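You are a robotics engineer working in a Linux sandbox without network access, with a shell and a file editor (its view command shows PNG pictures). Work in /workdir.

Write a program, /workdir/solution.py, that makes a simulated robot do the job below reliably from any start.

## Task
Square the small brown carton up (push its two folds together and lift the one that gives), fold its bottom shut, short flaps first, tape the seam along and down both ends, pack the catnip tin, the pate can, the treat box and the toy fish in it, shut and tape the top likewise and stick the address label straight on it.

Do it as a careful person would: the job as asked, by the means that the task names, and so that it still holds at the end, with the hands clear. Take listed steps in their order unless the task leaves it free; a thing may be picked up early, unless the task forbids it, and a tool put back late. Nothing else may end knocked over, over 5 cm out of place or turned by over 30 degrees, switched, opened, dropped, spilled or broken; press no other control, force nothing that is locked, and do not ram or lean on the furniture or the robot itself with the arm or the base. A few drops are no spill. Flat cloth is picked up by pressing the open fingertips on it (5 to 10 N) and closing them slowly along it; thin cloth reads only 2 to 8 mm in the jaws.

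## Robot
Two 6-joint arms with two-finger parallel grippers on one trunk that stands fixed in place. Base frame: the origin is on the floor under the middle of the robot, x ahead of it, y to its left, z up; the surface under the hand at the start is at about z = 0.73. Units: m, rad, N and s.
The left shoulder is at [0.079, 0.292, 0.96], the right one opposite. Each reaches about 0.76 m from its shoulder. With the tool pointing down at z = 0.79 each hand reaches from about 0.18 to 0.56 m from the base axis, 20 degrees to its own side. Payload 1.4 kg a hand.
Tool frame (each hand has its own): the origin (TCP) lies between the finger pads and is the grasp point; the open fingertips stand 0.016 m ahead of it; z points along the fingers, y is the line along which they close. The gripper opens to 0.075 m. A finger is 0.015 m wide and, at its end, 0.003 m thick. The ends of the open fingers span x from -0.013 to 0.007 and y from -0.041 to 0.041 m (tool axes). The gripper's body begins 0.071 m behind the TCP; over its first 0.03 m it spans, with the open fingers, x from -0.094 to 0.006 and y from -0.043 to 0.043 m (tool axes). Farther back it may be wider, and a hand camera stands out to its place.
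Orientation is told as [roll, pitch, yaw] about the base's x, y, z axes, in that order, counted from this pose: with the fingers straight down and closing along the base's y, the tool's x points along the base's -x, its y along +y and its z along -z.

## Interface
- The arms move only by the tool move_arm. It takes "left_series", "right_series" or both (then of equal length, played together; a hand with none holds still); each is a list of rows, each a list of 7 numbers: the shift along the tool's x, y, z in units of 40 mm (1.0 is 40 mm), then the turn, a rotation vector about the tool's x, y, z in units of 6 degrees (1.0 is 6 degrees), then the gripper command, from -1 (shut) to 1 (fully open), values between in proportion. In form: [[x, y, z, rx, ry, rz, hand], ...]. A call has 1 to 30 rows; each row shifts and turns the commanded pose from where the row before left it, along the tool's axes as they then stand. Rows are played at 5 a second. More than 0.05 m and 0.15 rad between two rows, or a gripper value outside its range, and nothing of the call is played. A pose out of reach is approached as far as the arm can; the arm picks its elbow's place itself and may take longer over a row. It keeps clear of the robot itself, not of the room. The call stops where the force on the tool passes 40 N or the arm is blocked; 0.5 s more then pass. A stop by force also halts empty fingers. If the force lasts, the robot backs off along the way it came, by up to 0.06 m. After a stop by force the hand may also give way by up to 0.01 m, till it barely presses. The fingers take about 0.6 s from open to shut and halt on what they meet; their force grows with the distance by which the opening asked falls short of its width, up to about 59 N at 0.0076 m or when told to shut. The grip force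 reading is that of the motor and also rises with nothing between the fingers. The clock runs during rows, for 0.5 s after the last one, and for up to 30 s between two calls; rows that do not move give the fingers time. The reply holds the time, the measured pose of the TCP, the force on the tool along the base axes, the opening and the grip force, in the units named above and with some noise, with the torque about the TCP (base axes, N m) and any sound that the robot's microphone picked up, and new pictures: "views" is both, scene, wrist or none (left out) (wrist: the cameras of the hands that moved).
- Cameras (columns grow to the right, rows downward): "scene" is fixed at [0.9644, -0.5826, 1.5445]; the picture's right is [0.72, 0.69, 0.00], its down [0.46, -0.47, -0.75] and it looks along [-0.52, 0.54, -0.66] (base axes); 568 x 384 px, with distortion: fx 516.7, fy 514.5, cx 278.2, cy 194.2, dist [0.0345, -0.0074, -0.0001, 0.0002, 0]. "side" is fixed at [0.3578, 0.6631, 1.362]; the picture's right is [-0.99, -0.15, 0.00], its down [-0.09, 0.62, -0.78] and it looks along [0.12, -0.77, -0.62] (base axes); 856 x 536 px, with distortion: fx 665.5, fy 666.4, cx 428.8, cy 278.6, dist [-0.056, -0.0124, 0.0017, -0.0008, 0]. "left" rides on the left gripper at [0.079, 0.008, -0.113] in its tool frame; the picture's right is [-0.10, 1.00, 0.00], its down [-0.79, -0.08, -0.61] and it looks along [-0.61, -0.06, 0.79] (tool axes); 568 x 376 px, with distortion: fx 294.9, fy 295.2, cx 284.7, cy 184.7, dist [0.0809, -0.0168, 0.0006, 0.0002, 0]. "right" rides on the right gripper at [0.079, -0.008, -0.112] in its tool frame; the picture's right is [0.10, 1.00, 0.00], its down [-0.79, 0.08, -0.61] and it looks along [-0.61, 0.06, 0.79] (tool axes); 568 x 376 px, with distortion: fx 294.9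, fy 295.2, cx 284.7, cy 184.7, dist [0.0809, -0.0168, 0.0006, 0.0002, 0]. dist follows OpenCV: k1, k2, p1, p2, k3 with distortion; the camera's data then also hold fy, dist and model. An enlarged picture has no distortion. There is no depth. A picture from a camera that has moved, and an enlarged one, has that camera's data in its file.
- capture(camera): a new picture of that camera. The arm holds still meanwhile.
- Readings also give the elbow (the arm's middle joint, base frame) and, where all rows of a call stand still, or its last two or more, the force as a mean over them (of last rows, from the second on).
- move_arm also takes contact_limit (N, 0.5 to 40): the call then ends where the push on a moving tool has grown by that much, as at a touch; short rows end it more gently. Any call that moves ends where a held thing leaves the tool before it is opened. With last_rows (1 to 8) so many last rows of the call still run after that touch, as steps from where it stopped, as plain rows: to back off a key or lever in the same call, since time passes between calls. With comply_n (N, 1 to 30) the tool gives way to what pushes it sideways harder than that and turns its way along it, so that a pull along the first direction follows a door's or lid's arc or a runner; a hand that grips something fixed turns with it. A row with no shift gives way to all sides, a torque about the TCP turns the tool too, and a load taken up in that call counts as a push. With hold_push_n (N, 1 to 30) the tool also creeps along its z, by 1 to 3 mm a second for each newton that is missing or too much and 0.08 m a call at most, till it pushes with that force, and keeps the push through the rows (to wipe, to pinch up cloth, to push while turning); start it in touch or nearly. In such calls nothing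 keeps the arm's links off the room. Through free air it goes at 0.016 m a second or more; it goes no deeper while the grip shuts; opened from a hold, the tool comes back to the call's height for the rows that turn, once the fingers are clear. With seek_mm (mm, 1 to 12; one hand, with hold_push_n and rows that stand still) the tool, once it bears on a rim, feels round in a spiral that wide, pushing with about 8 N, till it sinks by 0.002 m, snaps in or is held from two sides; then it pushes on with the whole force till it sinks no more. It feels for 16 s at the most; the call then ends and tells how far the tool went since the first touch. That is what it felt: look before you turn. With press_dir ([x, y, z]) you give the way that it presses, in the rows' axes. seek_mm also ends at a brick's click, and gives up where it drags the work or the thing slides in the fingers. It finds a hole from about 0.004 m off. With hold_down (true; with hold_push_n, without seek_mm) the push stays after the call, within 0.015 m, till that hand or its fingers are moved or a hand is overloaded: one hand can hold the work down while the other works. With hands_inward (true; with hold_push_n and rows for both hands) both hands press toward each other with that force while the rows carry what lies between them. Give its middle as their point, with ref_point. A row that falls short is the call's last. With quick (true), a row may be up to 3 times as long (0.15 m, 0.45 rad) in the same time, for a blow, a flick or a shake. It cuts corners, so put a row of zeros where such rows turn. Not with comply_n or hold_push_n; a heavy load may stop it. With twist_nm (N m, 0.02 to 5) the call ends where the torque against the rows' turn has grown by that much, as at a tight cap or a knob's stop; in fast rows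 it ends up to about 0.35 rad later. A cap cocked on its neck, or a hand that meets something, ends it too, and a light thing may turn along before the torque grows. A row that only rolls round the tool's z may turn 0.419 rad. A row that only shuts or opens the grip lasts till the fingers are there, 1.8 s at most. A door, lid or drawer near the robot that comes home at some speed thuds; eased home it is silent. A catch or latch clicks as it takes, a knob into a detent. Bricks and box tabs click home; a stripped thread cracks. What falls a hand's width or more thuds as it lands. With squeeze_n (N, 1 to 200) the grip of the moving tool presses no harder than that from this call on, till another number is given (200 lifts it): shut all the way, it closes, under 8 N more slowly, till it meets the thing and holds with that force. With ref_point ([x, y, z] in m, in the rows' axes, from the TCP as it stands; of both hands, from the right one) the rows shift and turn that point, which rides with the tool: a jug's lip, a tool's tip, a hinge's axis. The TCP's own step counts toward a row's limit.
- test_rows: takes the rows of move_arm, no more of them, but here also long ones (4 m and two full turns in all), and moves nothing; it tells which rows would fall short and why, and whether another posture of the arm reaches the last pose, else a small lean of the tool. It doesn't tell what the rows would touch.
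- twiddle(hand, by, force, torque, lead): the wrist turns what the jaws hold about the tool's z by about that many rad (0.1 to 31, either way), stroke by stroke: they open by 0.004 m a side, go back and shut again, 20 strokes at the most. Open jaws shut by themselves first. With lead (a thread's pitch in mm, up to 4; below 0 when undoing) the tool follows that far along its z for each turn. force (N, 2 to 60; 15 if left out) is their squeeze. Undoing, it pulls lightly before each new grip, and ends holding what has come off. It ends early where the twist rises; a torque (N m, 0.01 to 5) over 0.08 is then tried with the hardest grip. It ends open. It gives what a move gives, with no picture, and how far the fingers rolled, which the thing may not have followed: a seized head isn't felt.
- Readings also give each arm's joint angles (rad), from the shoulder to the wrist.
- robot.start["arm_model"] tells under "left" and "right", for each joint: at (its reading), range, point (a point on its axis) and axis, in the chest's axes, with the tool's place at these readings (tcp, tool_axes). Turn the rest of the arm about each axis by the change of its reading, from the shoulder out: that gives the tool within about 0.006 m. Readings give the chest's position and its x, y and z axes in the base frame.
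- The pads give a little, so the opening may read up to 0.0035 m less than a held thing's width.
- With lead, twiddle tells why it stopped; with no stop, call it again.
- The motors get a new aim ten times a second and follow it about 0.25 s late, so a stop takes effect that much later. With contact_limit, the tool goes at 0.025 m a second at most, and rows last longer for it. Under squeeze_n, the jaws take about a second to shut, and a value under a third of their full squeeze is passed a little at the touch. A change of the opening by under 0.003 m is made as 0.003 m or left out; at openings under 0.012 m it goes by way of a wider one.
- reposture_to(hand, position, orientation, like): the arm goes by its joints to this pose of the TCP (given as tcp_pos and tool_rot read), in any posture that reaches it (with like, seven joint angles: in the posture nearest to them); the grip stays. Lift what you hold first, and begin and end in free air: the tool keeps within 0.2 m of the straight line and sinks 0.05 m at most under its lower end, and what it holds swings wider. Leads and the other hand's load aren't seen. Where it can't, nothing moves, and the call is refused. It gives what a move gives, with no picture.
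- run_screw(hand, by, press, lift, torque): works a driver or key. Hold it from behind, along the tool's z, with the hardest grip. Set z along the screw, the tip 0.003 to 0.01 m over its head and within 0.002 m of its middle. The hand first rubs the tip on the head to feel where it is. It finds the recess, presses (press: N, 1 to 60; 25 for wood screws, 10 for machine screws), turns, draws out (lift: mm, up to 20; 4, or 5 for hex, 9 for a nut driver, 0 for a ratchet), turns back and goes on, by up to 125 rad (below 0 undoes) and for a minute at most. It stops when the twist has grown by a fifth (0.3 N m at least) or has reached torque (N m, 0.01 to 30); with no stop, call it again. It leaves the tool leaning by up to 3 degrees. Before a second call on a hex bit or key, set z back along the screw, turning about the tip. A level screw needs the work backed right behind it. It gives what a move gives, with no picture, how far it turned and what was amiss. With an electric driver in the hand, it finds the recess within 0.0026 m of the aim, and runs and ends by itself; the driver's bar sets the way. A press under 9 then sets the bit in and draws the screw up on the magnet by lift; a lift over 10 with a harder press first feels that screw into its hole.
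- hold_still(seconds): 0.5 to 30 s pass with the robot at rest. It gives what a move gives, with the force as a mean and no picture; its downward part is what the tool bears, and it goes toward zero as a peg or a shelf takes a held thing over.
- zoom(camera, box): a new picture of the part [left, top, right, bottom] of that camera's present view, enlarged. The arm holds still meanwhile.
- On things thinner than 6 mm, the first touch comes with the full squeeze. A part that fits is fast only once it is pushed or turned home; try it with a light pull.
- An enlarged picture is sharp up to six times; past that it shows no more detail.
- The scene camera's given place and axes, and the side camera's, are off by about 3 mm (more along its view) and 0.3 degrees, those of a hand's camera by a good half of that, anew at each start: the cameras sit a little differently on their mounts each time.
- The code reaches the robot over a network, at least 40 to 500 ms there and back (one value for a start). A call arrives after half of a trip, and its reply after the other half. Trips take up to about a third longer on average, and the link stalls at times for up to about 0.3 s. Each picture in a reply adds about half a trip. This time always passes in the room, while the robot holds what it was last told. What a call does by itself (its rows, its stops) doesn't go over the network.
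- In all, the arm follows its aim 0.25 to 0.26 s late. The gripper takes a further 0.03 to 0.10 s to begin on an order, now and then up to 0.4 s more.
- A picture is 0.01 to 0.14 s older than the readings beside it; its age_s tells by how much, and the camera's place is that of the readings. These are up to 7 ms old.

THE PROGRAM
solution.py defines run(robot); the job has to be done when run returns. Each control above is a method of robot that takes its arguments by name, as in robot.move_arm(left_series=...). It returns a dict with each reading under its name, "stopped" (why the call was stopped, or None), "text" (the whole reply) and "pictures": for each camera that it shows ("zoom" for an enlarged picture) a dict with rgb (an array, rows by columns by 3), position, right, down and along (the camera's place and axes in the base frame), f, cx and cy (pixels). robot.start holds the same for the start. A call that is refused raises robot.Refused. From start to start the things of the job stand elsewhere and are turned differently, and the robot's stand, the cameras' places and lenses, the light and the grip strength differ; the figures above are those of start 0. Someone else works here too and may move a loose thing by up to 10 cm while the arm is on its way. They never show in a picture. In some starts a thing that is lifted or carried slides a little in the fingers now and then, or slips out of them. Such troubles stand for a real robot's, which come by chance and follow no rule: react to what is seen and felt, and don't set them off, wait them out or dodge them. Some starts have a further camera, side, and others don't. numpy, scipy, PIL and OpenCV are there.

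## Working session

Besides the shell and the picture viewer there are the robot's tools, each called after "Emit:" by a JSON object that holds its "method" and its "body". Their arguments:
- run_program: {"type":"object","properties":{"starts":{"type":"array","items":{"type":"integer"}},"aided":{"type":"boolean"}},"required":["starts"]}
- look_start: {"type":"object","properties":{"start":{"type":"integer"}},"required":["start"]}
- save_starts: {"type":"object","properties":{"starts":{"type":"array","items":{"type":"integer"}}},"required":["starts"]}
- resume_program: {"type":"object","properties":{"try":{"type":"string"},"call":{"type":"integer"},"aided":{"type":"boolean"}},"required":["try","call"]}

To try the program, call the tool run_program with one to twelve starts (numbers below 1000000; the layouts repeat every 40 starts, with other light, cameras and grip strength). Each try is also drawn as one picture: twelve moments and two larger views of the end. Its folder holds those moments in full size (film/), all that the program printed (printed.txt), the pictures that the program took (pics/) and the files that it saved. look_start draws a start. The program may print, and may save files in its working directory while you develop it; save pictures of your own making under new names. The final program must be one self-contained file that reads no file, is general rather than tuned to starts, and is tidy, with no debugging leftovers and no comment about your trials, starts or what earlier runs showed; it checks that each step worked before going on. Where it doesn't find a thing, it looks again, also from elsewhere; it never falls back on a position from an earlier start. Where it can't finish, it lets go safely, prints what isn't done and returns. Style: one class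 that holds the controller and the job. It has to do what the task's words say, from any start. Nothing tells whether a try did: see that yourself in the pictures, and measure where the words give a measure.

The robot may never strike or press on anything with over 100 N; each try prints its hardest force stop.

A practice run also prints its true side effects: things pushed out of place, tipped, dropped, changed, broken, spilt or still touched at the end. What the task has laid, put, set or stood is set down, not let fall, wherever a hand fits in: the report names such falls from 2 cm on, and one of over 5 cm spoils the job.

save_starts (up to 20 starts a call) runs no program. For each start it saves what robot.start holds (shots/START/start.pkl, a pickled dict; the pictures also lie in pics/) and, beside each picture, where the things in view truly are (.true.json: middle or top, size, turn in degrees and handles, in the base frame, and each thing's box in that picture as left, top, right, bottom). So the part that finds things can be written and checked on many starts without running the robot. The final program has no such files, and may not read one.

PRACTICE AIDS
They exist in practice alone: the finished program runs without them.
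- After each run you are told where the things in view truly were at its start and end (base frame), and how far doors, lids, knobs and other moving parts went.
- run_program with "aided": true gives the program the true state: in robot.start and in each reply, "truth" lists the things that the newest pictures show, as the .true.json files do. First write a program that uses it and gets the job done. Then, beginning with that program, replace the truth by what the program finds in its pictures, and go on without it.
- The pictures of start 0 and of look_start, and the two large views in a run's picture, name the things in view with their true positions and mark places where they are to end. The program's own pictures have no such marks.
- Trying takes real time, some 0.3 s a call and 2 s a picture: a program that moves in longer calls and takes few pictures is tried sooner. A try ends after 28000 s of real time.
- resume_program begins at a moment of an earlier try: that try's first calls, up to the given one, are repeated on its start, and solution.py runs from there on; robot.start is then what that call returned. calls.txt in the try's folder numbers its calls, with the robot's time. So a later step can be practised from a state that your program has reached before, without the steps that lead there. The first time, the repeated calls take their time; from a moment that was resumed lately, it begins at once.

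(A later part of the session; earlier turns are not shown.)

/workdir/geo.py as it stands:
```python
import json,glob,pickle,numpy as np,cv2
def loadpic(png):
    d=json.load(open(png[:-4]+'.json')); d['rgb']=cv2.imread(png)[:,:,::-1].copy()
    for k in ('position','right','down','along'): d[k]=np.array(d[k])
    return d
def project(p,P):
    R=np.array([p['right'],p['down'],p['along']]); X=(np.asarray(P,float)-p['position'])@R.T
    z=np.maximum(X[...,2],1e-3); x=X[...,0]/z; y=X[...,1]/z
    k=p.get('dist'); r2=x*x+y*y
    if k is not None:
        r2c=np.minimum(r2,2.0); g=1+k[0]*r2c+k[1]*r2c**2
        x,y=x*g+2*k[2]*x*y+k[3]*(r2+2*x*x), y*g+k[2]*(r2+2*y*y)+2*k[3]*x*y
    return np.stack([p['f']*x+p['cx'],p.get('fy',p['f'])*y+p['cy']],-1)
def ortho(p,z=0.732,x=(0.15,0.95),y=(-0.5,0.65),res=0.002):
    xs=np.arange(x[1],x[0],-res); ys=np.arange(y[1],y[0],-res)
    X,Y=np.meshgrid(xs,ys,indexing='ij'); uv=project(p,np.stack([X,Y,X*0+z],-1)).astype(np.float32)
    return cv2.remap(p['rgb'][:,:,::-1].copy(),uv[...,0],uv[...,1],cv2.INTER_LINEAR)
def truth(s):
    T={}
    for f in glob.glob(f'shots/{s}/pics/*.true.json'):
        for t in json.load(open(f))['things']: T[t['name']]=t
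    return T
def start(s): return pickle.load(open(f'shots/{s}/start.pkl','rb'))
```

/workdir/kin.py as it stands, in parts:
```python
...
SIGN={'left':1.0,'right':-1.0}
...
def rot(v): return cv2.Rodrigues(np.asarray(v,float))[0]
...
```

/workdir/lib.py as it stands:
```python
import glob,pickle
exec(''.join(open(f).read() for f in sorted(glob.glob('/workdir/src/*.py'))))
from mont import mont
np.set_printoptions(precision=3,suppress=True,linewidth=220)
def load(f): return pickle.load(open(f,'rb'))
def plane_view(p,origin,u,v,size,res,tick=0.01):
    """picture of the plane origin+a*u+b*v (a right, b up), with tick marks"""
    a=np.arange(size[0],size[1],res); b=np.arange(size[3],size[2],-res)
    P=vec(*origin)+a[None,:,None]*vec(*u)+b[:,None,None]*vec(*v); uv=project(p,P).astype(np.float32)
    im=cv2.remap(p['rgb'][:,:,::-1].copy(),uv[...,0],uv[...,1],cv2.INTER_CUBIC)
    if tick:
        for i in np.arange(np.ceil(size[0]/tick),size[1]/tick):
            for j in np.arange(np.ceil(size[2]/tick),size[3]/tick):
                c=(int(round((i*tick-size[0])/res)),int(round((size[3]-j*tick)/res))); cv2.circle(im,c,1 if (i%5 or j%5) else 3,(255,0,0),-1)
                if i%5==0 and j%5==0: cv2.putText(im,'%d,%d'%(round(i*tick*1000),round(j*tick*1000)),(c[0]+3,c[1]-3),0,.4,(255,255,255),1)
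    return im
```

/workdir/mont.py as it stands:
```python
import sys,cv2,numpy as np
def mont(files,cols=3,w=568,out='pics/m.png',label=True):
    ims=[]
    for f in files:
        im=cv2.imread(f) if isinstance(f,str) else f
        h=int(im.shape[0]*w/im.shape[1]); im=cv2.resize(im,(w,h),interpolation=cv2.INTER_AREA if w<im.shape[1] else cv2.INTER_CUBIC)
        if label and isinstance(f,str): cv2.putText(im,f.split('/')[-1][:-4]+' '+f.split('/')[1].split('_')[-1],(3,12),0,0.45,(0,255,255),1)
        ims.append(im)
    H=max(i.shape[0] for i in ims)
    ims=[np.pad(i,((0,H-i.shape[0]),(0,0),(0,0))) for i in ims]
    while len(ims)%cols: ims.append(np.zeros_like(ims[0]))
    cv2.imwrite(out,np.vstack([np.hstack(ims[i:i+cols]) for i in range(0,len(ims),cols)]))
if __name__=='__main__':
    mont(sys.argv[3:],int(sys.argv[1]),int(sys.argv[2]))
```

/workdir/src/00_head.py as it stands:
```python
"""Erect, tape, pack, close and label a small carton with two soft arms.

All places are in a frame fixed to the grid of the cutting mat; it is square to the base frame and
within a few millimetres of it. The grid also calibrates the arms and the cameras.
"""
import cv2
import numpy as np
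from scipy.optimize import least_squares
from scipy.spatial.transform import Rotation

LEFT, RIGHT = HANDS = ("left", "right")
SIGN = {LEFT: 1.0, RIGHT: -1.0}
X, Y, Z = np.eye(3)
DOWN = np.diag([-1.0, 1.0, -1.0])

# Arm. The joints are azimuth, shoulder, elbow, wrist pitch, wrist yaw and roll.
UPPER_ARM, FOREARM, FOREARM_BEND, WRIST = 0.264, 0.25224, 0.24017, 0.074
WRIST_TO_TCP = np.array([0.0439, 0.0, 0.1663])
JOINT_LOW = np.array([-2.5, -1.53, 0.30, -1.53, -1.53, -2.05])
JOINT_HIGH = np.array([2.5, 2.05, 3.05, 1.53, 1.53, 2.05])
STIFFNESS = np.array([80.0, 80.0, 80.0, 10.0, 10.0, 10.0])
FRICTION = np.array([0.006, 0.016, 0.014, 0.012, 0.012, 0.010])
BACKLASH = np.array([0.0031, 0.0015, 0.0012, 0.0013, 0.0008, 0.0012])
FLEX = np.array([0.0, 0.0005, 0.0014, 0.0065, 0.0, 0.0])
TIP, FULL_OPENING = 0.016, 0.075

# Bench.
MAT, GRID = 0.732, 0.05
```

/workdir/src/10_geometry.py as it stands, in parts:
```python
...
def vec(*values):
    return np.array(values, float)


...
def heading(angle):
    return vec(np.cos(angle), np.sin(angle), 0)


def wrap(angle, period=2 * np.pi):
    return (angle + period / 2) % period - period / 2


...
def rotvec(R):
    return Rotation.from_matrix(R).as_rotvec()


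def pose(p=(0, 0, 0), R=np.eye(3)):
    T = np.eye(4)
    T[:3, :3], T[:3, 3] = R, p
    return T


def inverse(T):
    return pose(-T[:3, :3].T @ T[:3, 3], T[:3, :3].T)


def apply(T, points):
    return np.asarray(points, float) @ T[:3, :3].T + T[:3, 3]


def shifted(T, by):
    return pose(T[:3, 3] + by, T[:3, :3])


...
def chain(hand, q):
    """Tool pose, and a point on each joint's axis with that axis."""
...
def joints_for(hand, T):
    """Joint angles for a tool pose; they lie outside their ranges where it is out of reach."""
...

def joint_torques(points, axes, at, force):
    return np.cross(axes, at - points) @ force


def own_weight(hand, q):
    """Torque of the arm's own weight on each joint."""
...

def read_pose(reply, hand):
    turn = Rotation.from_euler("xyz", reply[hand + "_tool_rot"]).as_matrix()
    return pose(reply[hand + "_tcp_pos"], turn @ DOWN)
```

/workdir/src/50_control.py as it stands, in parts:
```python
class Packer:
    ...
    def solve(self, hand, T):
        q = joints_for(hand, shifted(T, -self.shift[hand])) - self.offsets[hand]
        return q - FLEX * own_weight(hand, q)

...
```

View /workdir/pics/m.png

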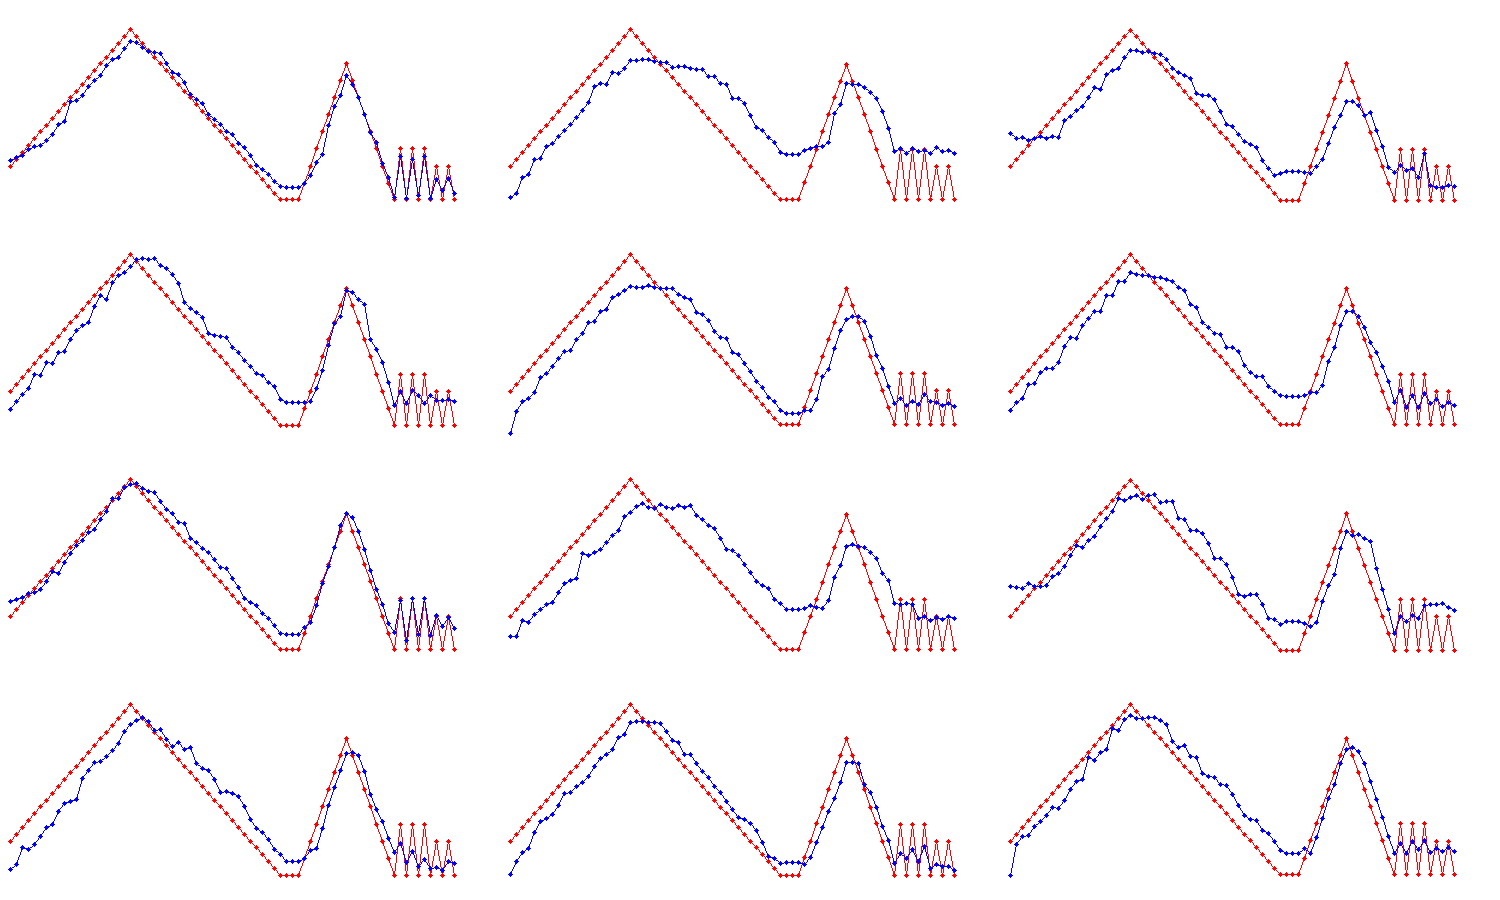

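```bash
cd /workdir; cat > dev/a5.py <<'E'
import sys; sys.path.insert(0,'/workdir')
from lib import *
np.set_printoptions(precision=1)
D=load('dev/cal2.pkl')
def jac(h,q):
    T,P,A=chain(h,q); return np.vstack([np.cross(A,T[:3,3]-P).T,A.T])
def dls(h,q,c,lam,w):
    J=jac(h,q)*vec(1,1,1,w,w,w)[:,None]; return J.T@np.linalg.solve(J@J.T+lam**2*np.eye(6),np.r_[c,0,0,0])
def m_dls(h,q,x): return chain(h,q+x[:6]+dls(h,q,x[6:9],.04+x[9],.5+10*x[10]))[0]
def m_dls_true(h,q,x):
    t=q+x[:6]
    for _ in range(3): t=q+x[:6]+dls(h,t,x[6:9],.04+x[9],.5+10*x[10])
    return chain(h,t)[0]
def m_lin(h,q,x): return chain(h,q+x[:6]+x[6:42].reshape(6,6)@(q-vec(0,.5,1.6,1,0,0)))[0]
def m_shift_scale(h,q,x): return shifted(chain(h,q+x[:6]+x[9:15]*(q-vec(0,.5,1.6,1,0,0)))[0],x[6:9])
def m_shift_sin(h,q,x): return shifted(chain(h,q+x[:6]+x[9:15]*np.sin(q)+x[15:21]*np.cos(q))[0],x[6:9])
def m_fade(h,q,x):
    sm=np.linalg.svd(jac(h,q+x[:6]),compute_uv=False)[-1]
    return shifted(chain(h,q+x[:6])[0],x[6:9]*np.clip((sm-.02-x[9])/(.07+x[10]),0,1))
for h,L in D.items():
    Q=np.array([joints_for(h,l['T']) for l in L]); Q=np.array([q+FLEX*own_weight(h,q)-BACKLASH*l['S'] for q,l in zip(Q,L)])
    for f,n in ((m_dls,11),(m_dls_true,11),(m_shift_scale,15),(m_shift_sin,21),(m_fade,11),(m_lin,42)):
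        def res(x,raw=False):
            M=pose(x[:3],rot(x[3:6])); o=[]
            for l,q in zip(L,Q):
                Tt=l['Ct']@inverse(l['C'])@l['T']@M; T=f(h,q,x[8:])
                o.append(np.r_[wrap(Tt[:3,3]+np.r_[x[6:8],0]-T[:3,3],.05),.2*rotvec(Tt[:3,:3]@T[:3,:3].T)])
            return np.array(o) if raw else np.r_[np.ravel(o),x[:6]*.3,x[6:]*.005]
        x0=np.zeros(8+n); x0[6]=.005; x0[8:17]=vec(4,-8,3,90,-10,-35,22,-2,-4)/1000 if h=='left' else vec(1,-5,-7,-58,-18,-4,-15,-3,0)/1000
        if f is m_lin: x0[9:11]=(.085,-.1) if h=='left' else (-.055,.06); x0[14:]=0
        x=least_squares(res,x0,loss='soft_l1',f_scale=.002,max_nfev=15).x
        print(h,f.__name__,'res',res(x,True).std(0)*1000,'max',abs(res(x,True)).max()*1000//1,x[:19]*1000)
E
time python3 dev/a5.py
```

```text
left m_dls res [1.2 2.  0.9 1.  0.7 0.7] max 8.0 [  1.5  -1.3   1.1   3.5   3.1   0.1  17.9   3.8   0.3  -7.2  -4.8 101.9 -10.7 -38.8  38.    1.8  -4.9 -13.4 160.6]
left m_dls_true res [1.2 2.5 1.1 0.8 0.8 0.7] max 10.0 [  1.5  -1.3   1.4   3.4   3.5   0.1  11.6   6.2   0.2 -20.8  13.4  97.3 -11.4 -39.1  37.5   5.3  -7.9  19.1 258. ]
left m_shift_scale res [3.8 1.8 1.  0.8 0.7 0.8] max 14.0 [  1.5  -1.5  -0.6   3.2   4.    0.1  -8.6   0.8  -0.1  -7.1  -1.4  98.5 -11.5 -38.9   8.6  -0.8  -5.1  -5.1  -7. ]
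left m_shift_sin res [2.9 1.9 0.9 0.8 0.8 0.8] max 11.0 [  1.5  -1.6  -0.7   3.3   4.    0.1  -8.    0.8  -2.9 -10.6  24.8 108.1 -15.4 -39.7   8.   -0.8  -5.4  -7.2  -9.8]
left m_fade res [1.8 0.8 0.9 0.7 0.7 0.6] max 10.0 [   1.3   -1.4   -0.9    3.5    4.     0.1   74.9   37.6    1.4   -3.4   -3.3   97.7  -11.6  -37.9   93.2   36.3   -4.1 -264.8  284.5]
left m_lin res [2.1 1.8 1.  0.6 0.9 0.5] max 7.0 [  1.6  -1.3  -6.    2.7   3.7   0.1  -3.5   2.5   3.4  47.  -81.9 125.3 -13.9 -35.5 -34.   -5.3   5.    0.2 -11.8]
right m_dls res [1.1 0.7 1.8 0.9 0.7 0.3] max 7.0 [  0.7  -0.9   0.2   0.7   1.    0.   -0.7 -13.3   4.2   0.9 -16.  -53.  -16.   -0.6 -20.4 -18.3   1.5 -12.7  43. ]
right m_dls_true res [1.1 0.8 1.7 0.8 0.7 0.4] max 6.0 [  0.8  -0.8  -0.3   0.4   1.    0.   10.6  10.6   3.   -0.4 -13.1 -53.7 -17.6  -2.3  -9.2   6.7   1.3 -14.9  32.5]
right m_shift_scale res [1.4 0.7 1.3 0.7 0.7 0.4] max 6.0 [  0.9  -0.9   0.3   0.9   1.    0.    8.3   1.6   2.1 -11.7  -1.1 -54.3 -18.1  -2.5  -8.3  -1.6  -0.    5.1   5.5]
right m_shift_sin res [1.5 0.7 1.3 0.7 0.6 0.4] max 6.0 [  0.9  -0.9   0.1   0.6   0.9   0.    8.6   1.7  14.6   0.9  -3.  -55.3 -16.1  -2.3  -8.6  -1.7   0.3   2.9  -0.8]
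right m_fade res [0.9 0.8 0.8 0.8 0.7 0.3] max 3.0 [  0.8  -1.   -0.5   0.4   1.    0.   14.9   4.5   3.3   0.7  -8.6 -58.8 -17.4  -2.2  -4.6   0.5   3.3  16.3 -53.2]
right m_lin res [1.3 0.7 1.1 0.5 0.6 0.4] max 5.0 [  1.   -0.8  -0.1  -0.    0.7  -0.   16.3   4.2   4.5 -17.7   4.  -54.9 -15.3   1.3   6.9  -1.7  -0.1   0.8  -0.4]
real	0m35.299s
user	0m39.491s
sys	0m0.053s
```

```bash
cd /workdir; cat > dev/a6.py <<'E'
import sys; sys.path.insert(0,'/workdir')
from lib import *
np.set_printoptions(precision=1)
D=load('dev/cal2.pkl')
def jac(h,q):
    T,P,A=chain(h,q); return np.vstack([np.cross(A,T[:3,3]-P).T,A.T])
im=np.full((1000,1500,3),255,np.uint8)
for k,(h,L) in enumerate(D.items()):
    Q=np.array([joints_for(h,l['T']) for l in L]); Q=np.array([q-BACKLASH*l['S'] for q,l in zip(Q,L)]); G=np.array([own_weight(h,q) for q in Q])
    def res(x,raw=False):
        M=pose(x[:3],rot(x[3:6])); o=[]
        for l,q,g in zip(L,Q,G):
            Tt=l['Ct']@inverse(l['C'])@l['T']@M; T=shifted(chain(h,q+x[6:12]+g*x[15:21])[0],x[12:15])
            o.append(np.r_[wrap((Tt-T)[:3,3]+[.005*SIGN[h],0,0],.05)-[.005*SIGN[h],0,0],.2*rotvec(Tt[:3,:3]@T[:3,:3].T)])
        return np.array(o) if raw else np.r_[np.ravel(np.array(o)[Q[:,2]>1.5]),x[:6]*.3,x[6:15]*.005,x[15:]*.1]
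    x0=np.zeros(21); x0[6:15]=vec(4,-8,3,90,-10,-35,17,-2,-4)/1000 if h=='left' else vec(1,-5,-7,-58,-18,-4,-20,-3,0)/1000
    x=least_squares(res,x0,loss='soft_l1',f_scale=.002,max_nfev=15).x; R=res(x,True); print(h,x*1000,R[Q[:,2]>1.5].std(0)*1000)
    o=np.argsort(Q[:,2])
    for i in o[:14]:
        l=L[i]; M=pose(x[:3],rot(x[3:6])); Tt=l['Ct']@inverse(l['C'])@l['T']@M
        print(Q[i],'res',R[i]*1000,'as dq',(np.linalg.solve(jac(h,Q[i]),R[i]*[1,1,1,5,5,5])*1000).round(),'raw',wrap((Tt-l['T'])[:3,3],.05)*1000)
    raw=np.array([wrap((l['Ct']@inverse(l['C'])@l['T']@M-l['T'])[:3,3],.05) for l in L])
    F=[Q[:,2]/2.6,(Q[:,1]+.5)/1.8,np.array([l['T'][0,3] for l in L])/.7,(Q[:,1:4].sum(1)-1.8)/1.8,(Q[:,4]+1.5)/3]
    for j,f in enumerate(F):
        for r,A in enumerate((R,raw)):
            y0=125+250*(2*k+r); cv2.line(im,(300*j,y0),(300*j+280,y0),(0,0,0))
            for c in range(3):
                for a,b in zip(f,A[:,c]): cv2.circle(im,(int(300*j+280*a),int(y0-b*6000)),2,[(0,0,255),(0,160,0),(255,0,0)][c],-1)
cv2.imwrite('pics/m.png',im)
E
python3 dev/a6.py
```

```text
left [  1.3  -1.4  -0.    3.4   3.3   0.1   2.1 -17.6  18.7  94.3 -12.2 -38.7  21.1  -1.9  -5.1   0.    0.9  -0.6   9.7   5.4   0. ] [0.6 0.7 0.6 0.8 0.6 0.3]
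[ 0.2  1.   0.6  1.1 -0.5 -1.4] res [-19.3  -7.   -3.8  -1.3   2.1  -2.1] as dq [  -3. -163.  325. -148.   -6.    6.] raw [-17.5 -15.4 -12.8]
[-0.2  0.8  0.7  1.3 -0.3  0.6] res [-17.7  -5.8  -2.3   0.8   0.8  -2.1] as dq [ -21. -119.  223. -101.    6.   -9.] raw [-23.9  -2.5  -9.4]
[-0.3  1.   0.7  1.4  0.2 -0.9] res [-17.1  -5.4  -2.6   1.6   0.5  -1.9] as dq [ -23. -107.  210.  -95.    8.  -13.] raw [-20.1  -0.9  -6. ]
[-0.2  1.   0.8  1.4  0.2  1.4] res [-15.2  -5.1  -2.1   0.2   1.4  -1.8] as dq [-17. -91. 181. -82.  -1.  -8.] raw [-20.1  -4.   -4.9]
[0.  1.  1.  1.2 0.6 0.1] res [-11.   -4.3  -0.7  -0.3   1.6  -1.1] as dq [ -9. -52. 101. -38.  -1.  -4.] raw [-12.9 -10.3  -3.6]
[ 0.2  0.8  1.   1.3 -0.3  1.8] res [-10.   -3.5  -1.2  -0.6   0.5  -1.3] as dq [ -3. -52.  97. -41.  -3.   4.] raw [-16.9  -9.6  -5.7]
[-0.1  0.7  1.1  0.9 -0.2 -0.1] res [-8.1 -2.  -1.5  0.5  0.  -0.9] as dq [ -7. -39.  70. -31.   3.  -1.] raw [-14.6  -1.5 -11.3]
[-0.1  0.8  1.1  1.4 -0.1 -0.5] res [-9.8 -2.  -2.3 -0.4 -0.2 -1.5] as dq [ -7. -46.  91. -46.  -2.   1.] raw [-11.2  -3.2   1.8]
[ 0.3  0.9  1.1  1.3 -0.4 -0.3] res [-8.4 -2.9 -0.5 -0.6  0.3 -1. ] as dq [ -1. -37.  71. -30.  -1.   5.] raw [ -7.1 -14.6   4.7]
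[ 0.3  0.7  1.1  0.8 -0.3 -1.9] res [-6.8 -1.7 -1.3 -0.6  0.3 -0.5] as dq [  2. -30.  56. -23.  -4.   3.] raw [ -6.8  -8.1 -16.3]
[ 0.4  0.9  1.2  1.1 -1.1  0.4] res [-5.2 -2.3 -0.6 -0.4 -0.2 -0.5] as dq [ -0. -22.  44. -18.  -2.   4.] raw [ -2.  -13.3   1. ]
[ 0.4  0.8  1.3  1.3 -0.7 -1.4] res [-4.6 -2.2  0.  -0.9 -0.4 -0.4] as dq [  0. -19.  37. -16.  -4.   4.] raw [  2.4 -11.8   1. ]
[-0.1  0.9  1.3  1.1 -0.6 -1.7] res [-7.6 -2.4 -0.3  0.5  0.1 -0.9] as dq [ -7. -29.  54. -27.   2.  -3.] raw [-4.  -2.2 -1.1]
[ 0.3  0.8  1.3  1.3 -0.7 -1.3] res [-5.1 -1.6  0.1 -0.8 -0.4 -0.6] as dq [  1. -20.  38. -15.  -4.   5.] raw [ -0.2 -10.5   1.7]
right [  0.9  -0.9   0.3  -0.4   1.2   0.    1.7  -7.7 -14.3 -51.  -16.7  -3.8 -18.3  -3.1   0.2  -0.    0.8   2.2   5.3  -5.    0. ] [0.4 0.6 0.5 0.9 0.4 0.4]
[-0.3  1.4  0.5  0.8  1.1  1.3] res [ 7.3 -2.2 -5.5  1.2  2.8 -0.8] as dq [  -0.  149. -282.  140.   -0.    9.] raw [-5.3 -4.8 -6.1]
[0.2 1.  0.5 1.4 0.2 0.5] res [ 4.3 -0.1 -6.   0.2  0.1  0. ] as dq [ -2.  29. -30.   2.   2.  -2.] raw [-2.1 -2.  -4.5]
[0.4 1.1 0.5 1.1 0.1 0.1] res [ 4.4  0.4 -4.3 -0.2  0.6  0.5] as dq [ -3.  58. -97.  42.   2.  -5.] raw [-2.6 -1.7 -3. ]
[0.1 1.1 0.6 1.4 0.2 1.9] res [ 4.   0.  -5.1 -0.8  1.8 -0. ] as dq [   0.   63. -105.   51.   -3.    0.] raw [-3.  -1.9 -4.5]
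[0.  1.1 0.6 1.1 0.8 0.4] res [ 3.7  0.5 -5.2  0.2  1.1  0.3] as dq [  1.  48. -73.  31.   1.  -1.] raw [-5.9 -2.5 -6. ]
[ 0.   0.9  0.7  1.2 -0.  -0.5] res [ 2.3  1.3 -1.5  1.1  0.8  0.3] as dq [  1.  25. -41.  20.   6.   1.] raw [-3.9 -5.   1. ]
[0.1 0.8 0.8 1.3 0.5 0.8] res [-1.2 -0.5 -1.5 -0.  -0.8  0.3] as dq [ -1. -17.  37. -23.   0.  -2.] raw [-8.6 -5.2 -0.3]
[-0.1  1.   0.8  1.1  0.9  0.4] res [ 0.2 -0.9 -1.6  1.  -0.2 -0.2] as dq [ -3.   0.   9. -10.   5.   0.] raw [-9.8 -4.2 -3. ]
[0.3 1.  0.8 1.2 0.2 0.6] res [-1.6 -0.  -1.  -0.5 -1.5  0.6] as dq [  2. -20.  40. -26.  -4.  -1.] raw [-7.8 -2.6 -1.7]
[ 0.4  1.   0.8  1.4 -0.4 -1.9] res [-2.   0.8  0.5 -0.6 -0.6 -0.3] as dq [  4. -11.  21.  -9.  -4.   6.] raw [-9.1  1.6  3.2]
[ 0.4  1.   0.8  1.1 -0.   0.7] res [-1.2  0.9  0.1 -0.3 -0.5  0.3] as dq [ 3. -8. 14. -8. -3.  1.] raw [-6.9 -0.8  0.9]
[-0.1  1.1  0.8  1.   0.4  1.7] res [ 0.3  0.3  0.9  0.2  0.  -0.4] as dq [ 0. -1. -2.  2.  0.  3.] raw [-8.2 -3.   1.6]
[ 0.2  0.9  0.9  1.3  0.2 -1. ] res [-0.5 -0.6  0.8 -0.4  0.3 -0.4] as dq [-0. -0. -3.  5. -2.  1.] raw [-5.5 -2.1  1. ]
[-0.1  1.1  0.9  1.4  0.9  1.7] res [-0.5  0.9  0.1 -0.5 -0.5  0.2] as dq [ 2. -7. 11. -9. -2.  2.] raw [-12.   -4.9  -3. ]
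```

View /workdir/pics/m.png

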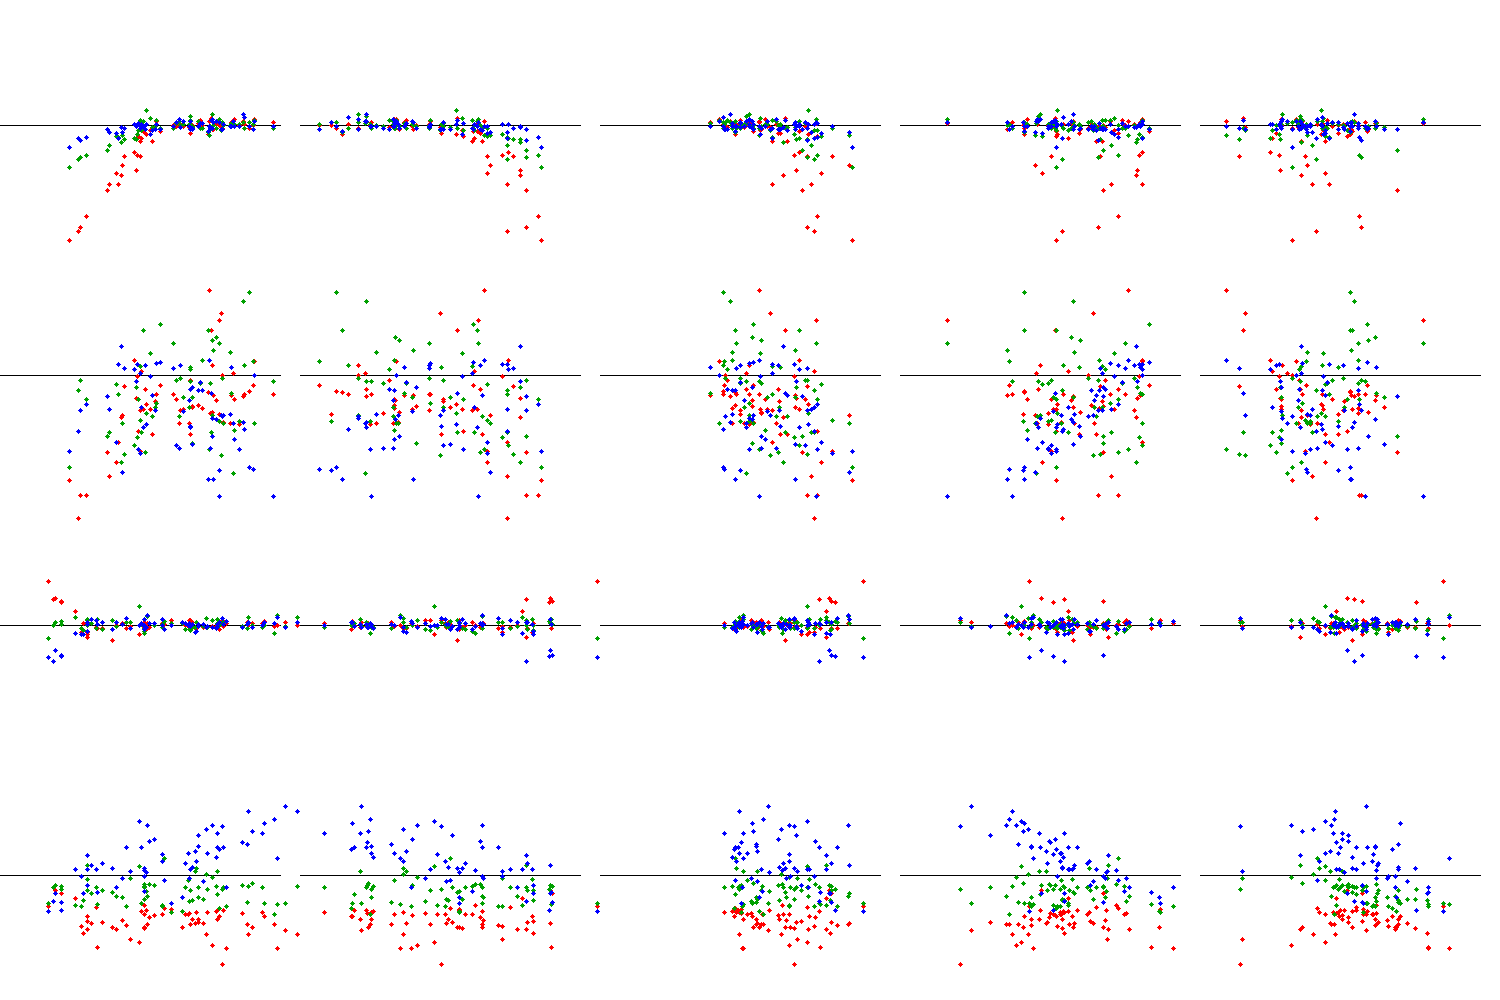

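```bash
cd /workdir; cat > dev/a7.py <<'E'
import sys; sys.path.insert(0,'/workdir')
from lib import *
np.set_printoptions(precision=1)
D=load('dev/cal2.pkl')
def jac(h,q):
    T,P,A=chain(h,q); return np.vstack([np.cross(A,T[:3,3]-P).T,A.T])
for h,L in D.items():
    Q=np.array([joints_for(h,l['T']) for l in L]); Q=np.array([q-BACKLASH*l['S'] for q,l in zip(Q,L)]); G=np.array([own_weight(h,q) for q in Q])
    Qt=[]
    for l in L:
        Tt=l['Ct']@inverse(l['C'])@l['T']; Tt[:3,3]=l['T'][:3,3]+wrap((Tt-l['T'])[:3,3]+[.005,.003,0],.05); Qt.append(joints_for(h,Tt))
    for name,QJ,norm in (('read max',Q,lambda d:abs(d[:3]).max()),('read 2',Q,lambda d:np.linalg.norm(d)),('true max3',Qt,lambda d:abs(d[:3]).max()),('true max',Qt,lambda d:abs(d).max()),('true 2',Qt,lambda d:np.linalg.norm(d))):
        Ji=[np.linalg.inv(jac(h,q)) for q in QJ]
        def res(x,raw=False):
            M=pose(x[:3],rot(x[3:6])); o=[];S=[]
            for l,q,g,ji in zip(L,Q,G,Ji):
                Tt=l['Ct']@inverse(l['C'])@l['T']@M; T=chain(h,q+x[6:12]+g*x[15:21])[0]
                c=np.r_[x[21:24]+np.cross(x[24:27],T[:3,3]-vec(.45,.1*SIGN[h],.85)),x[24:27]]; s=min(1,x[27]/norm(ji@c)); S.append(s)
                T=pose(T[:3,3]+x[12:15]+(s-1)*c[:3]+np.cross(x[24:27],T[:3,3]-vec(.45,.1*SIGN[h],.85)),rot(s*c[3:])@T[:3,:3])
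                o.append(np.r_[wrap((Tt-T)[:3,3],.05),.2*rotvec(Tt[:3,:3]@T[:3,:3].T)])
            return (np.array(o),S) if raw else np.r_[np.ravel(o),x[:6]*.3,x[6:15]*.005,x[15:21]*.1,x[21:27]*.01]
        x0=np.zeros(28); x0[6:15]=vec(4,-8,3,90,-10,-35,17,-2,-4)/1000 if h=='left' else vec(1,-5,-7,-58,-18,-4,-20,-3,0)/1000
        x0[21:24]=(.03,.01,.005) if h=='left' else (-.009,0,.01); x0[27]=.15 if 'max' in name else .22
        x=least_squares(res,x0,loss='soft_l1',f_scale=.002,max_nfev=12).x; R,S=res(x,True); print(h,name,R.std(0)*1000,abs(R).max()*1000//.1,'smin %.2f'%min(S),'\n    ',x[6:]*1000)
E
time python3 dev/a7.py
```

```text
left read max [0.6 0.6 0.6 0.5 0.5 0.3] 22.0 smin 0.34 
     [-14.9   0.   14.4  94.1 -12.1 -37.8  25.2   4.7   0.9   0.    0.7  -0.3  10.9  14.    0.   32.8   8.8   3.6  -1.8 -14.4  17.8 164. ]
left read 2 [0.6 0.6 0.6 0.5 0.5 0.3] 22.0 smin 0.34 
     [-12.9   0.6  13.6  94.1 -12.  -37.6  24.8   3.9   1.1  -0.    0.7  -0.2  10.7  14.4  -0.   32.9   9.3   3.5  -2.  -14.7  15.8 203.9]
left true max3 [0.6 0.6 0.6 0.5 0.5 0.3] 21.0 smin 0.30 
     [-13.7  -0.   13.3  94.8 -12.1 -37.7  24.8   4.2   0.6   0.    0.7  -0.3  11.1  12.7  -0.   29.8   8.2   2.9  -1.7 -14.   16.7 165.5]
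left true max [0.6 0.6 0.6 0.5 0.5 0.3] 21.0 smin 0.30 
     [-13.7  -0.   13.3  94.8 -12.1 -37.7  24.8   4.2   0.6   0.    0.7  -0.3  11.1  12.7  -0.   29.8   8.2   2.9  -1.7 -14.   16.7 165.5]
left true 2 [0.6 0.6 0.6 0.5 0.5 0.3] 21.0 smin 0.29 
     [-11.7   0.6  13.6  94.1 -12.  -37.7  24.4   3.4   1.   -0.    0.7  -0.3  11.1  13.7  -0.   29.7   8.4   3.1  -1.9 -14.3  14.5 204.1]
right read max [0.6 0.7 0.6 0.4 0.5 0.2] 23.0 smin 0.33 
     [  4.1  10.7 -11.9 -48.9 -13.9   0.1 -16.9  -4.4   6.1   0.    0.7   1.    5.4   8.8  -0.   -9.3   1.    8.   -0.6 -18.1  -0.  132.2]
right read 2 [0.6 0.7 0.6 0.4 0.5 0.2] 23.0 smin 0.34 
     [  3.9  10.7 -11.9 -48.8 -13.9   0.1 -16.9  -4.4   6.   -0.    0.7   1.    5.4   8.7  -0.   -9.6   1.    8.4  -0.7 -18.    0.1 171. ]
right true max3 [0.6 0.7 0.6 0.4 0.4 0.3] 25.0 smin 0.40 
     [  0.7  13.  -12.6 -49.3 -13.8   0.1 -17.4  -3.1   7.1   0.    0.7   1.2   5.5  10.4  -0.  -11.4   0.6   8.1  -0.1 -20.2   3.4 119.4]
right true max [0.6 0.7 0.6 0.4 0.4 0.3] 25.0 smin 0.40 
     [  0.7  13.  -12.6 -49.3 -13.8   0.1 -17.4  -3.1   7.1   0.    0.7   1.2   5.5  10.4  -0.  -11.4   0.6   8.1  -0.1 -20.2   3.4 119.4]
right true 2 [0.6 0.7 0.7 0.4 0.4 0.3] 27.0 smin 0.43 
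     [  1.3  13.  -12.2 -49.1 -13.8   0.1 -17.2  -3.3   7.2  -0.    0.8   1.    5.7  10.3   0.  -13.9   1.    8.8  -0.1 -20.8   2.8 195. ]
real	0m26.032s
user	0m33.791s
sys	0m0.060s
```

```bash
cd /workdir; cat > dev/a8.py <<'E'
import sys; sys.path.insert(0,'/workdir')
from lib import *
np.set_printoptions(precision=1)
for L in (load('runs/006_start0/log.pkl')+load('runs/008_start0/log.pkl')[:30],load('runs/006_start13/log.pkl')):
  for h in HANDS:
    Q=np.array([joints_for(h,read_pose(l['r'],h)) for l in L]); C=np.array([joints_for(h,l['cmd'][h]) for l in L]); S=C-np.array([l['q0'][h] for l in L]); G=np.array([own_weight(h,q) for q in Q]); o=''
    for j in range(5):
        m=abs(S[:,j])>.1; d=np.sign(S[m,j]); A=np.c_[d,d*abs(G[m,j]),G[m,j],d*0+1]; y=(C-Q)[m,j]*1000
        c=np.linalg.solve(A.T@A+np.diag([0,1,1,3]),A.T@y); o+=' %s %.1f |'%(c,np.std(A@c-y))
    print(h,o)
print(G.mean(0),G.std(0))
E
python3 dev/a8.py
```

```text
left  [ 4.8  0.   0.  -2.1] 3.0 | [ 6.1  1.9 -0.3 -1.6] 4.5 | [ 1.1  2.6  0.5 -2.7] 7.7 | [10.6  0.6 -2.6 -2.7] 6.6 | [14.1  5.4 -9.2  0.8] 3.7 |
right  [ 4.4  0.   0.  -0.5] 3.5 | [ 6.6  1.5 -1.   5.7] 6.8 | [14.3 -0.5 -0.5 -0.9] 11.6 | [10.   6.5 -3.4  2.8] 7.5 | [10.6  8.3 -4.2 -0.2] 2.9 |
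left  [ 7.2  0.   0.  -2.1] 2.6 | [ 5.1  1.8 -0.6 -2. ] 3.8 | [1.8 2.2 0.7 0.1] 4.3 | [ 8.5  6.8 -2.1 -2.5] 3.4 | [11.9  3.9 -1.1 -0.4] 2.9 |
right  [7.2 0.  0.  0.4] 2.3 | [ 3.   2.2 -0.4  0.9] 2.9 | [ 0.6  2.8 -1.1  0. ] 3.9 | [ 8.9  8.4 -3.8  1.2] 4.7 | [11.5  3.3 -4.9  0.1] 3.4 |
[ 0.   6.8  5.2  0.5 -0.1 -0. ] [0.  2.4 0.4 0.3 0.1 0. ]
```

```bash
cd /workdir; python3 - <<'E'
import re
p='src/00_head.py'; s=open(p).read()
s=s.replace("from scipy.optimize import least_squares","from scipy.optimize import least_squares, nnls")
s=re.sub(r"STIFFNESS = .*?TIP,",'''STIFFNESS = np.array([80.0, 80.0, 80.0, 20.0, 20.0, 20.0])
FRICTION = np.array([0.0058, 0.005, 0.0025, 0.0095, 0.012, 0.011])  # rad of lag with no load
FRICTION_PER_NM = np.array([0.002, 0.0019, 0.0023, 0.006, 0.005, 0.005])
SAG = np.array([0.0, -0.0006, 0.0, -0.003, -0.0045, 0.0])
BACKLASH = np.array([0.0031, 0.0015, 0.0012, 0.0013, 0.0008, 0.0012])
FLEX = np.array([0.0, 0.0007, 0.0006, 0.008, 0.01, 0.01])
TWIST_LIMIT = 0.15  # the readings follow the arm's base error only up to this change of a joint
TIP,''',s,flags=re.S)
open(p,'w').write(s)
p='src/10_geometry.py'; s=open(p).read()
a=s.index('def joint_torques'); b=s.index('def read_pose')
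s=s[:a]+'''def jacobian(hand, q, point=(0, 0, 0)):
    """Motion of a point of the tool, and the tool's turn, for each joint."""
    T, points, axes = chain(hand, q)
    return np.vstack([np.cross(axes, apply(T, point) - points).T, axes.T])


def own_weight(hand, q):
    """Torque of the arm's own weight on each joint."""
    _, p, axes = chain(hand, q)
    centres = np.array([p[0], (p[1] + p[2]) / 2, (p[2] + p[3]) / 2, (p[3] + p[4]) / 2 + 0.03 * axes[4],
                        p[4], p[4] + 0.08 * axes[5]])
    weights = 9.81 * np.triu(np.tile([0, 1.3, 0.95, 0.45, 0.4, 0.65], (6, 1)))
    moments = weights @ centres - weights.sum(1)[:, None] * p
    return axes[:, 1] * moments[:, 0] - axes[:, 0] * moments[:, 1]


def base_error(hand, q, twist):
    """The shift and turn of the whole arm that its readings leave out in this posture."""
    speed = np.r_[twist[:3] + np.cross(twist[3:], chain(hand, q)[0][:3, 3] - WORK_CENTRE), twist[3:]]
    J = jacobian(hand, q)
    change = abs(J.T @ np.linalg.solve(J @ J.T + 1e-6 * np.eye(6), speed)).max()
    part = twist * TWIST_LIMIT / max(change, TWIST_LIMIT)
    return pose(WORK_CENTRE + part[:3], rot(part[3:])) @ pose(-WORK_CENTRE)


'''+s[b:]
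open(p,'w').write(s)
open('src/00_head.py','a').write("WORK_CENTRE = np.array([0.45, 0.0, 0.85])\n")
E
cat > dev/design.py <<'E'
import sys; sys.path.insert(0,'/workdir')
from lib import *
import geo
rng=np.random.default_rng(0)
mir=lambda h,q: q*vec(SIGN[h],1,1,1,SIGN[h],SIGN[h])
U,V=np.meshgrid(np.linspace(-.9,.9,13),np.linspace(-.6,.3,7)); k=(abs(U)>.3+V*.5)|(V<-.15); RAY=np.c_[U[k],V[k],np.ones(k.sum())]@np.array([[0,1,0],[-.79,0,-.61],[-.61,0,.79]])
TR=[geo.truth(s)['small brown carton inside'] for s in range(0,40,2)]
def safe(q):
    T=chain(LEFT,q)[0]; pts=apply(T,[[0,0,.016],[.11,0,-.125],[-.1,.06,-.08],[-.1,-.06,-.08],[0,.06,-.08],[0,-.06,-.08],[-.04,0,-.2]])
    return pts[:,2].min()>.87 and pts[:,0].max()<.6 and pts[:,0].min()>.22 and pts[:,1].min()>.04
def seen(q):
    out=[]
    for h in HANDS:
        T=chain(h,mir(h,q))[0]; c=apply(T,[.079,0,-.113]); D=RAY@T[:3,:3].T; H=c+D*((.732-c[2])/np.minimum(D[:,2],-1e-3))[:,None]
        for t in TR:
            a=np.radians(t['yaw']); m=vec(*t['top'])+.075*heading(a)+.045*heading(a+np.pi/2); d=H-m
            on=(d[:,0]>-.16)&(d[:,0]<.24)&(d[:,1]>-.38)&(d[:,1]<.25)&~((abs(d@heading(a))<.19)&(abs(d@heading(a+1.57))<.135))&(np.linalg.norm(H-c,axis=1)<.65)
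            out.append(on.mean())
    return np.percentile(out,10)
C=[]
while len(C)<250:
    q=rng.uniform([-.8,-.3,.5,-.6,-1.1,-1.9],[.3,1.3,2.6,1.4,1.1,1.9]).round(1)
    if len(C)%3==0:q[2]=round(rng.uniform(.55,1.),1)
    if safe(q) and chain(LEFT,q)[0][2,3]<1.06 and seen(q)>.17: C.append(q)
def model(q,x): return base_error(LEFT,q,x[6:12])@chain(LEFT,q+x[:6]+x[18]*own_weight(LEFT,q)*vec(0,0,0,1,1,1))[0]
sp=np.r_[.01,.015,.015,.07,.07,.07,[.02]*3,[.015]*3,[.0017]*3,[.003]*3,.003]; x0=np.zeros(19); x0[6:9]=(.018,.01,.005)
def J(q,cam):
    f=lambda x: model(q,x)@(pose(vec(.079,0,-.113)+x[12:15],rot(x[15:18])) if cam else np.eye(4)); T=f(x0); o=[]
    for i in range(19):
        x=x0.copy(); x[i]+=sp[i]*.01; A=f(x); o.append(np.r_[(A-T)[:3,3],.25*rotvec(A[:3,:3]@T[:3,:3].T)]*100)
    return np.array(o).T
I=[(lambda j:j.T@j/.0008**2)(J(q,1)) for q in C]; W=0; n=0
while n<60:
    q=rng.uniform([-1,-.3,.7,-.6,-1.2,-1.9],[.4,1.5,2.6,1.5,1.2,1.9]); p=chain(LEFT,q)[0][:3,3]
    if .74<p[2]<1 and .3<p[0]<.62: j=J(q,0)[:3]; W=W+j.T@j/60; n+=1
cost=lambda S: np.sqrt(np.trace(W@np.linalg.inv(np.eye(19)+sum(I[i] for i in S))))
S=list(range(12))
for it in range(3):
    for k in range(len(S)): S[k]=min((i for i in range(len(C)) if i not in S[:k]+S[k+1:]),key=lambda i:cost(S[:k]+[i]+S[k+1:]))
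print(cost(S)); cur=vec(-.2,.3,1.5,1.2,0,0)
while S:
    i=min(S,key=lambda i:abs(C[i]-cur).max()+10*(not all(safe(cur+(C[i]-cur)*t) for t in np.linspace(.2,1,9)))); S.remove(i)
    print(tuple(C[i].tolist()),chain(LEFT,C[i])[0][:3,3],round(seen(C[i]),2),all(safe(cur+(C[i]-cur)*t) for t in np.linspace(.2,1,9))); cur=C[i]
E
time python3 dev/design.py
```

```text
0.0008589506943252598
(-0.5, 0.7, 1.0, 1.4, 0.3, -0.4) [0.436 0.132 0.95 ] 0.17 True
(-0.3, 0.9, 0.6, 1.3, -0.5, -0.4) [0.509 0.062 0.988] 0.18 True
(-0.1, 0.0, 2.3, 0.3, -0.5, 0.5) [0.38  0.206 0.889] 0.17 True
(-0.2, -0.1, 2.4, 0.2, -0.2, 0.3) [0.376 0.215 0.887] 0.17 True
(-0.1, 0.6, 1.8, -0.0, -0.7, -0.8) [0.523 0.122 0.884] 0.17 True
(-0.1, 0.8, 1.4, 1.3, -1.1, -1.6) [0.446 0.092 0.944] 0.17 False
(0.3, 0.7, 1.5, 1.3, -1.0, -1.3) [0.459 0.253 0.95 ] 0.17 True
(0.2, 0.7, 1.3, 1.4, -0.4, -1.4) [0.45  0.272 0.913] 0.21 True
(-0.5, 0.9, 0.9, 1.4, 0.5, 1.5) [0.524 0.181 0.928] 0.18 True
(-0.4, 0.8, 0.9, 1.3, 0.2, 1.8) [0.552 0.173 0.947] 0.22 True
(-0.8, 0.2, 2.2, 0.6, 0.8, 1.6) [0.381 0.185 0.922] 0.2 False
(-0.7, -0.0, 2.5, 0.0, 0.5, 1.8) [0.397 0.169 0.91 ] 0.18 True
real	0m29.622s
user	0m29.618s
sys	0m0.063s
```

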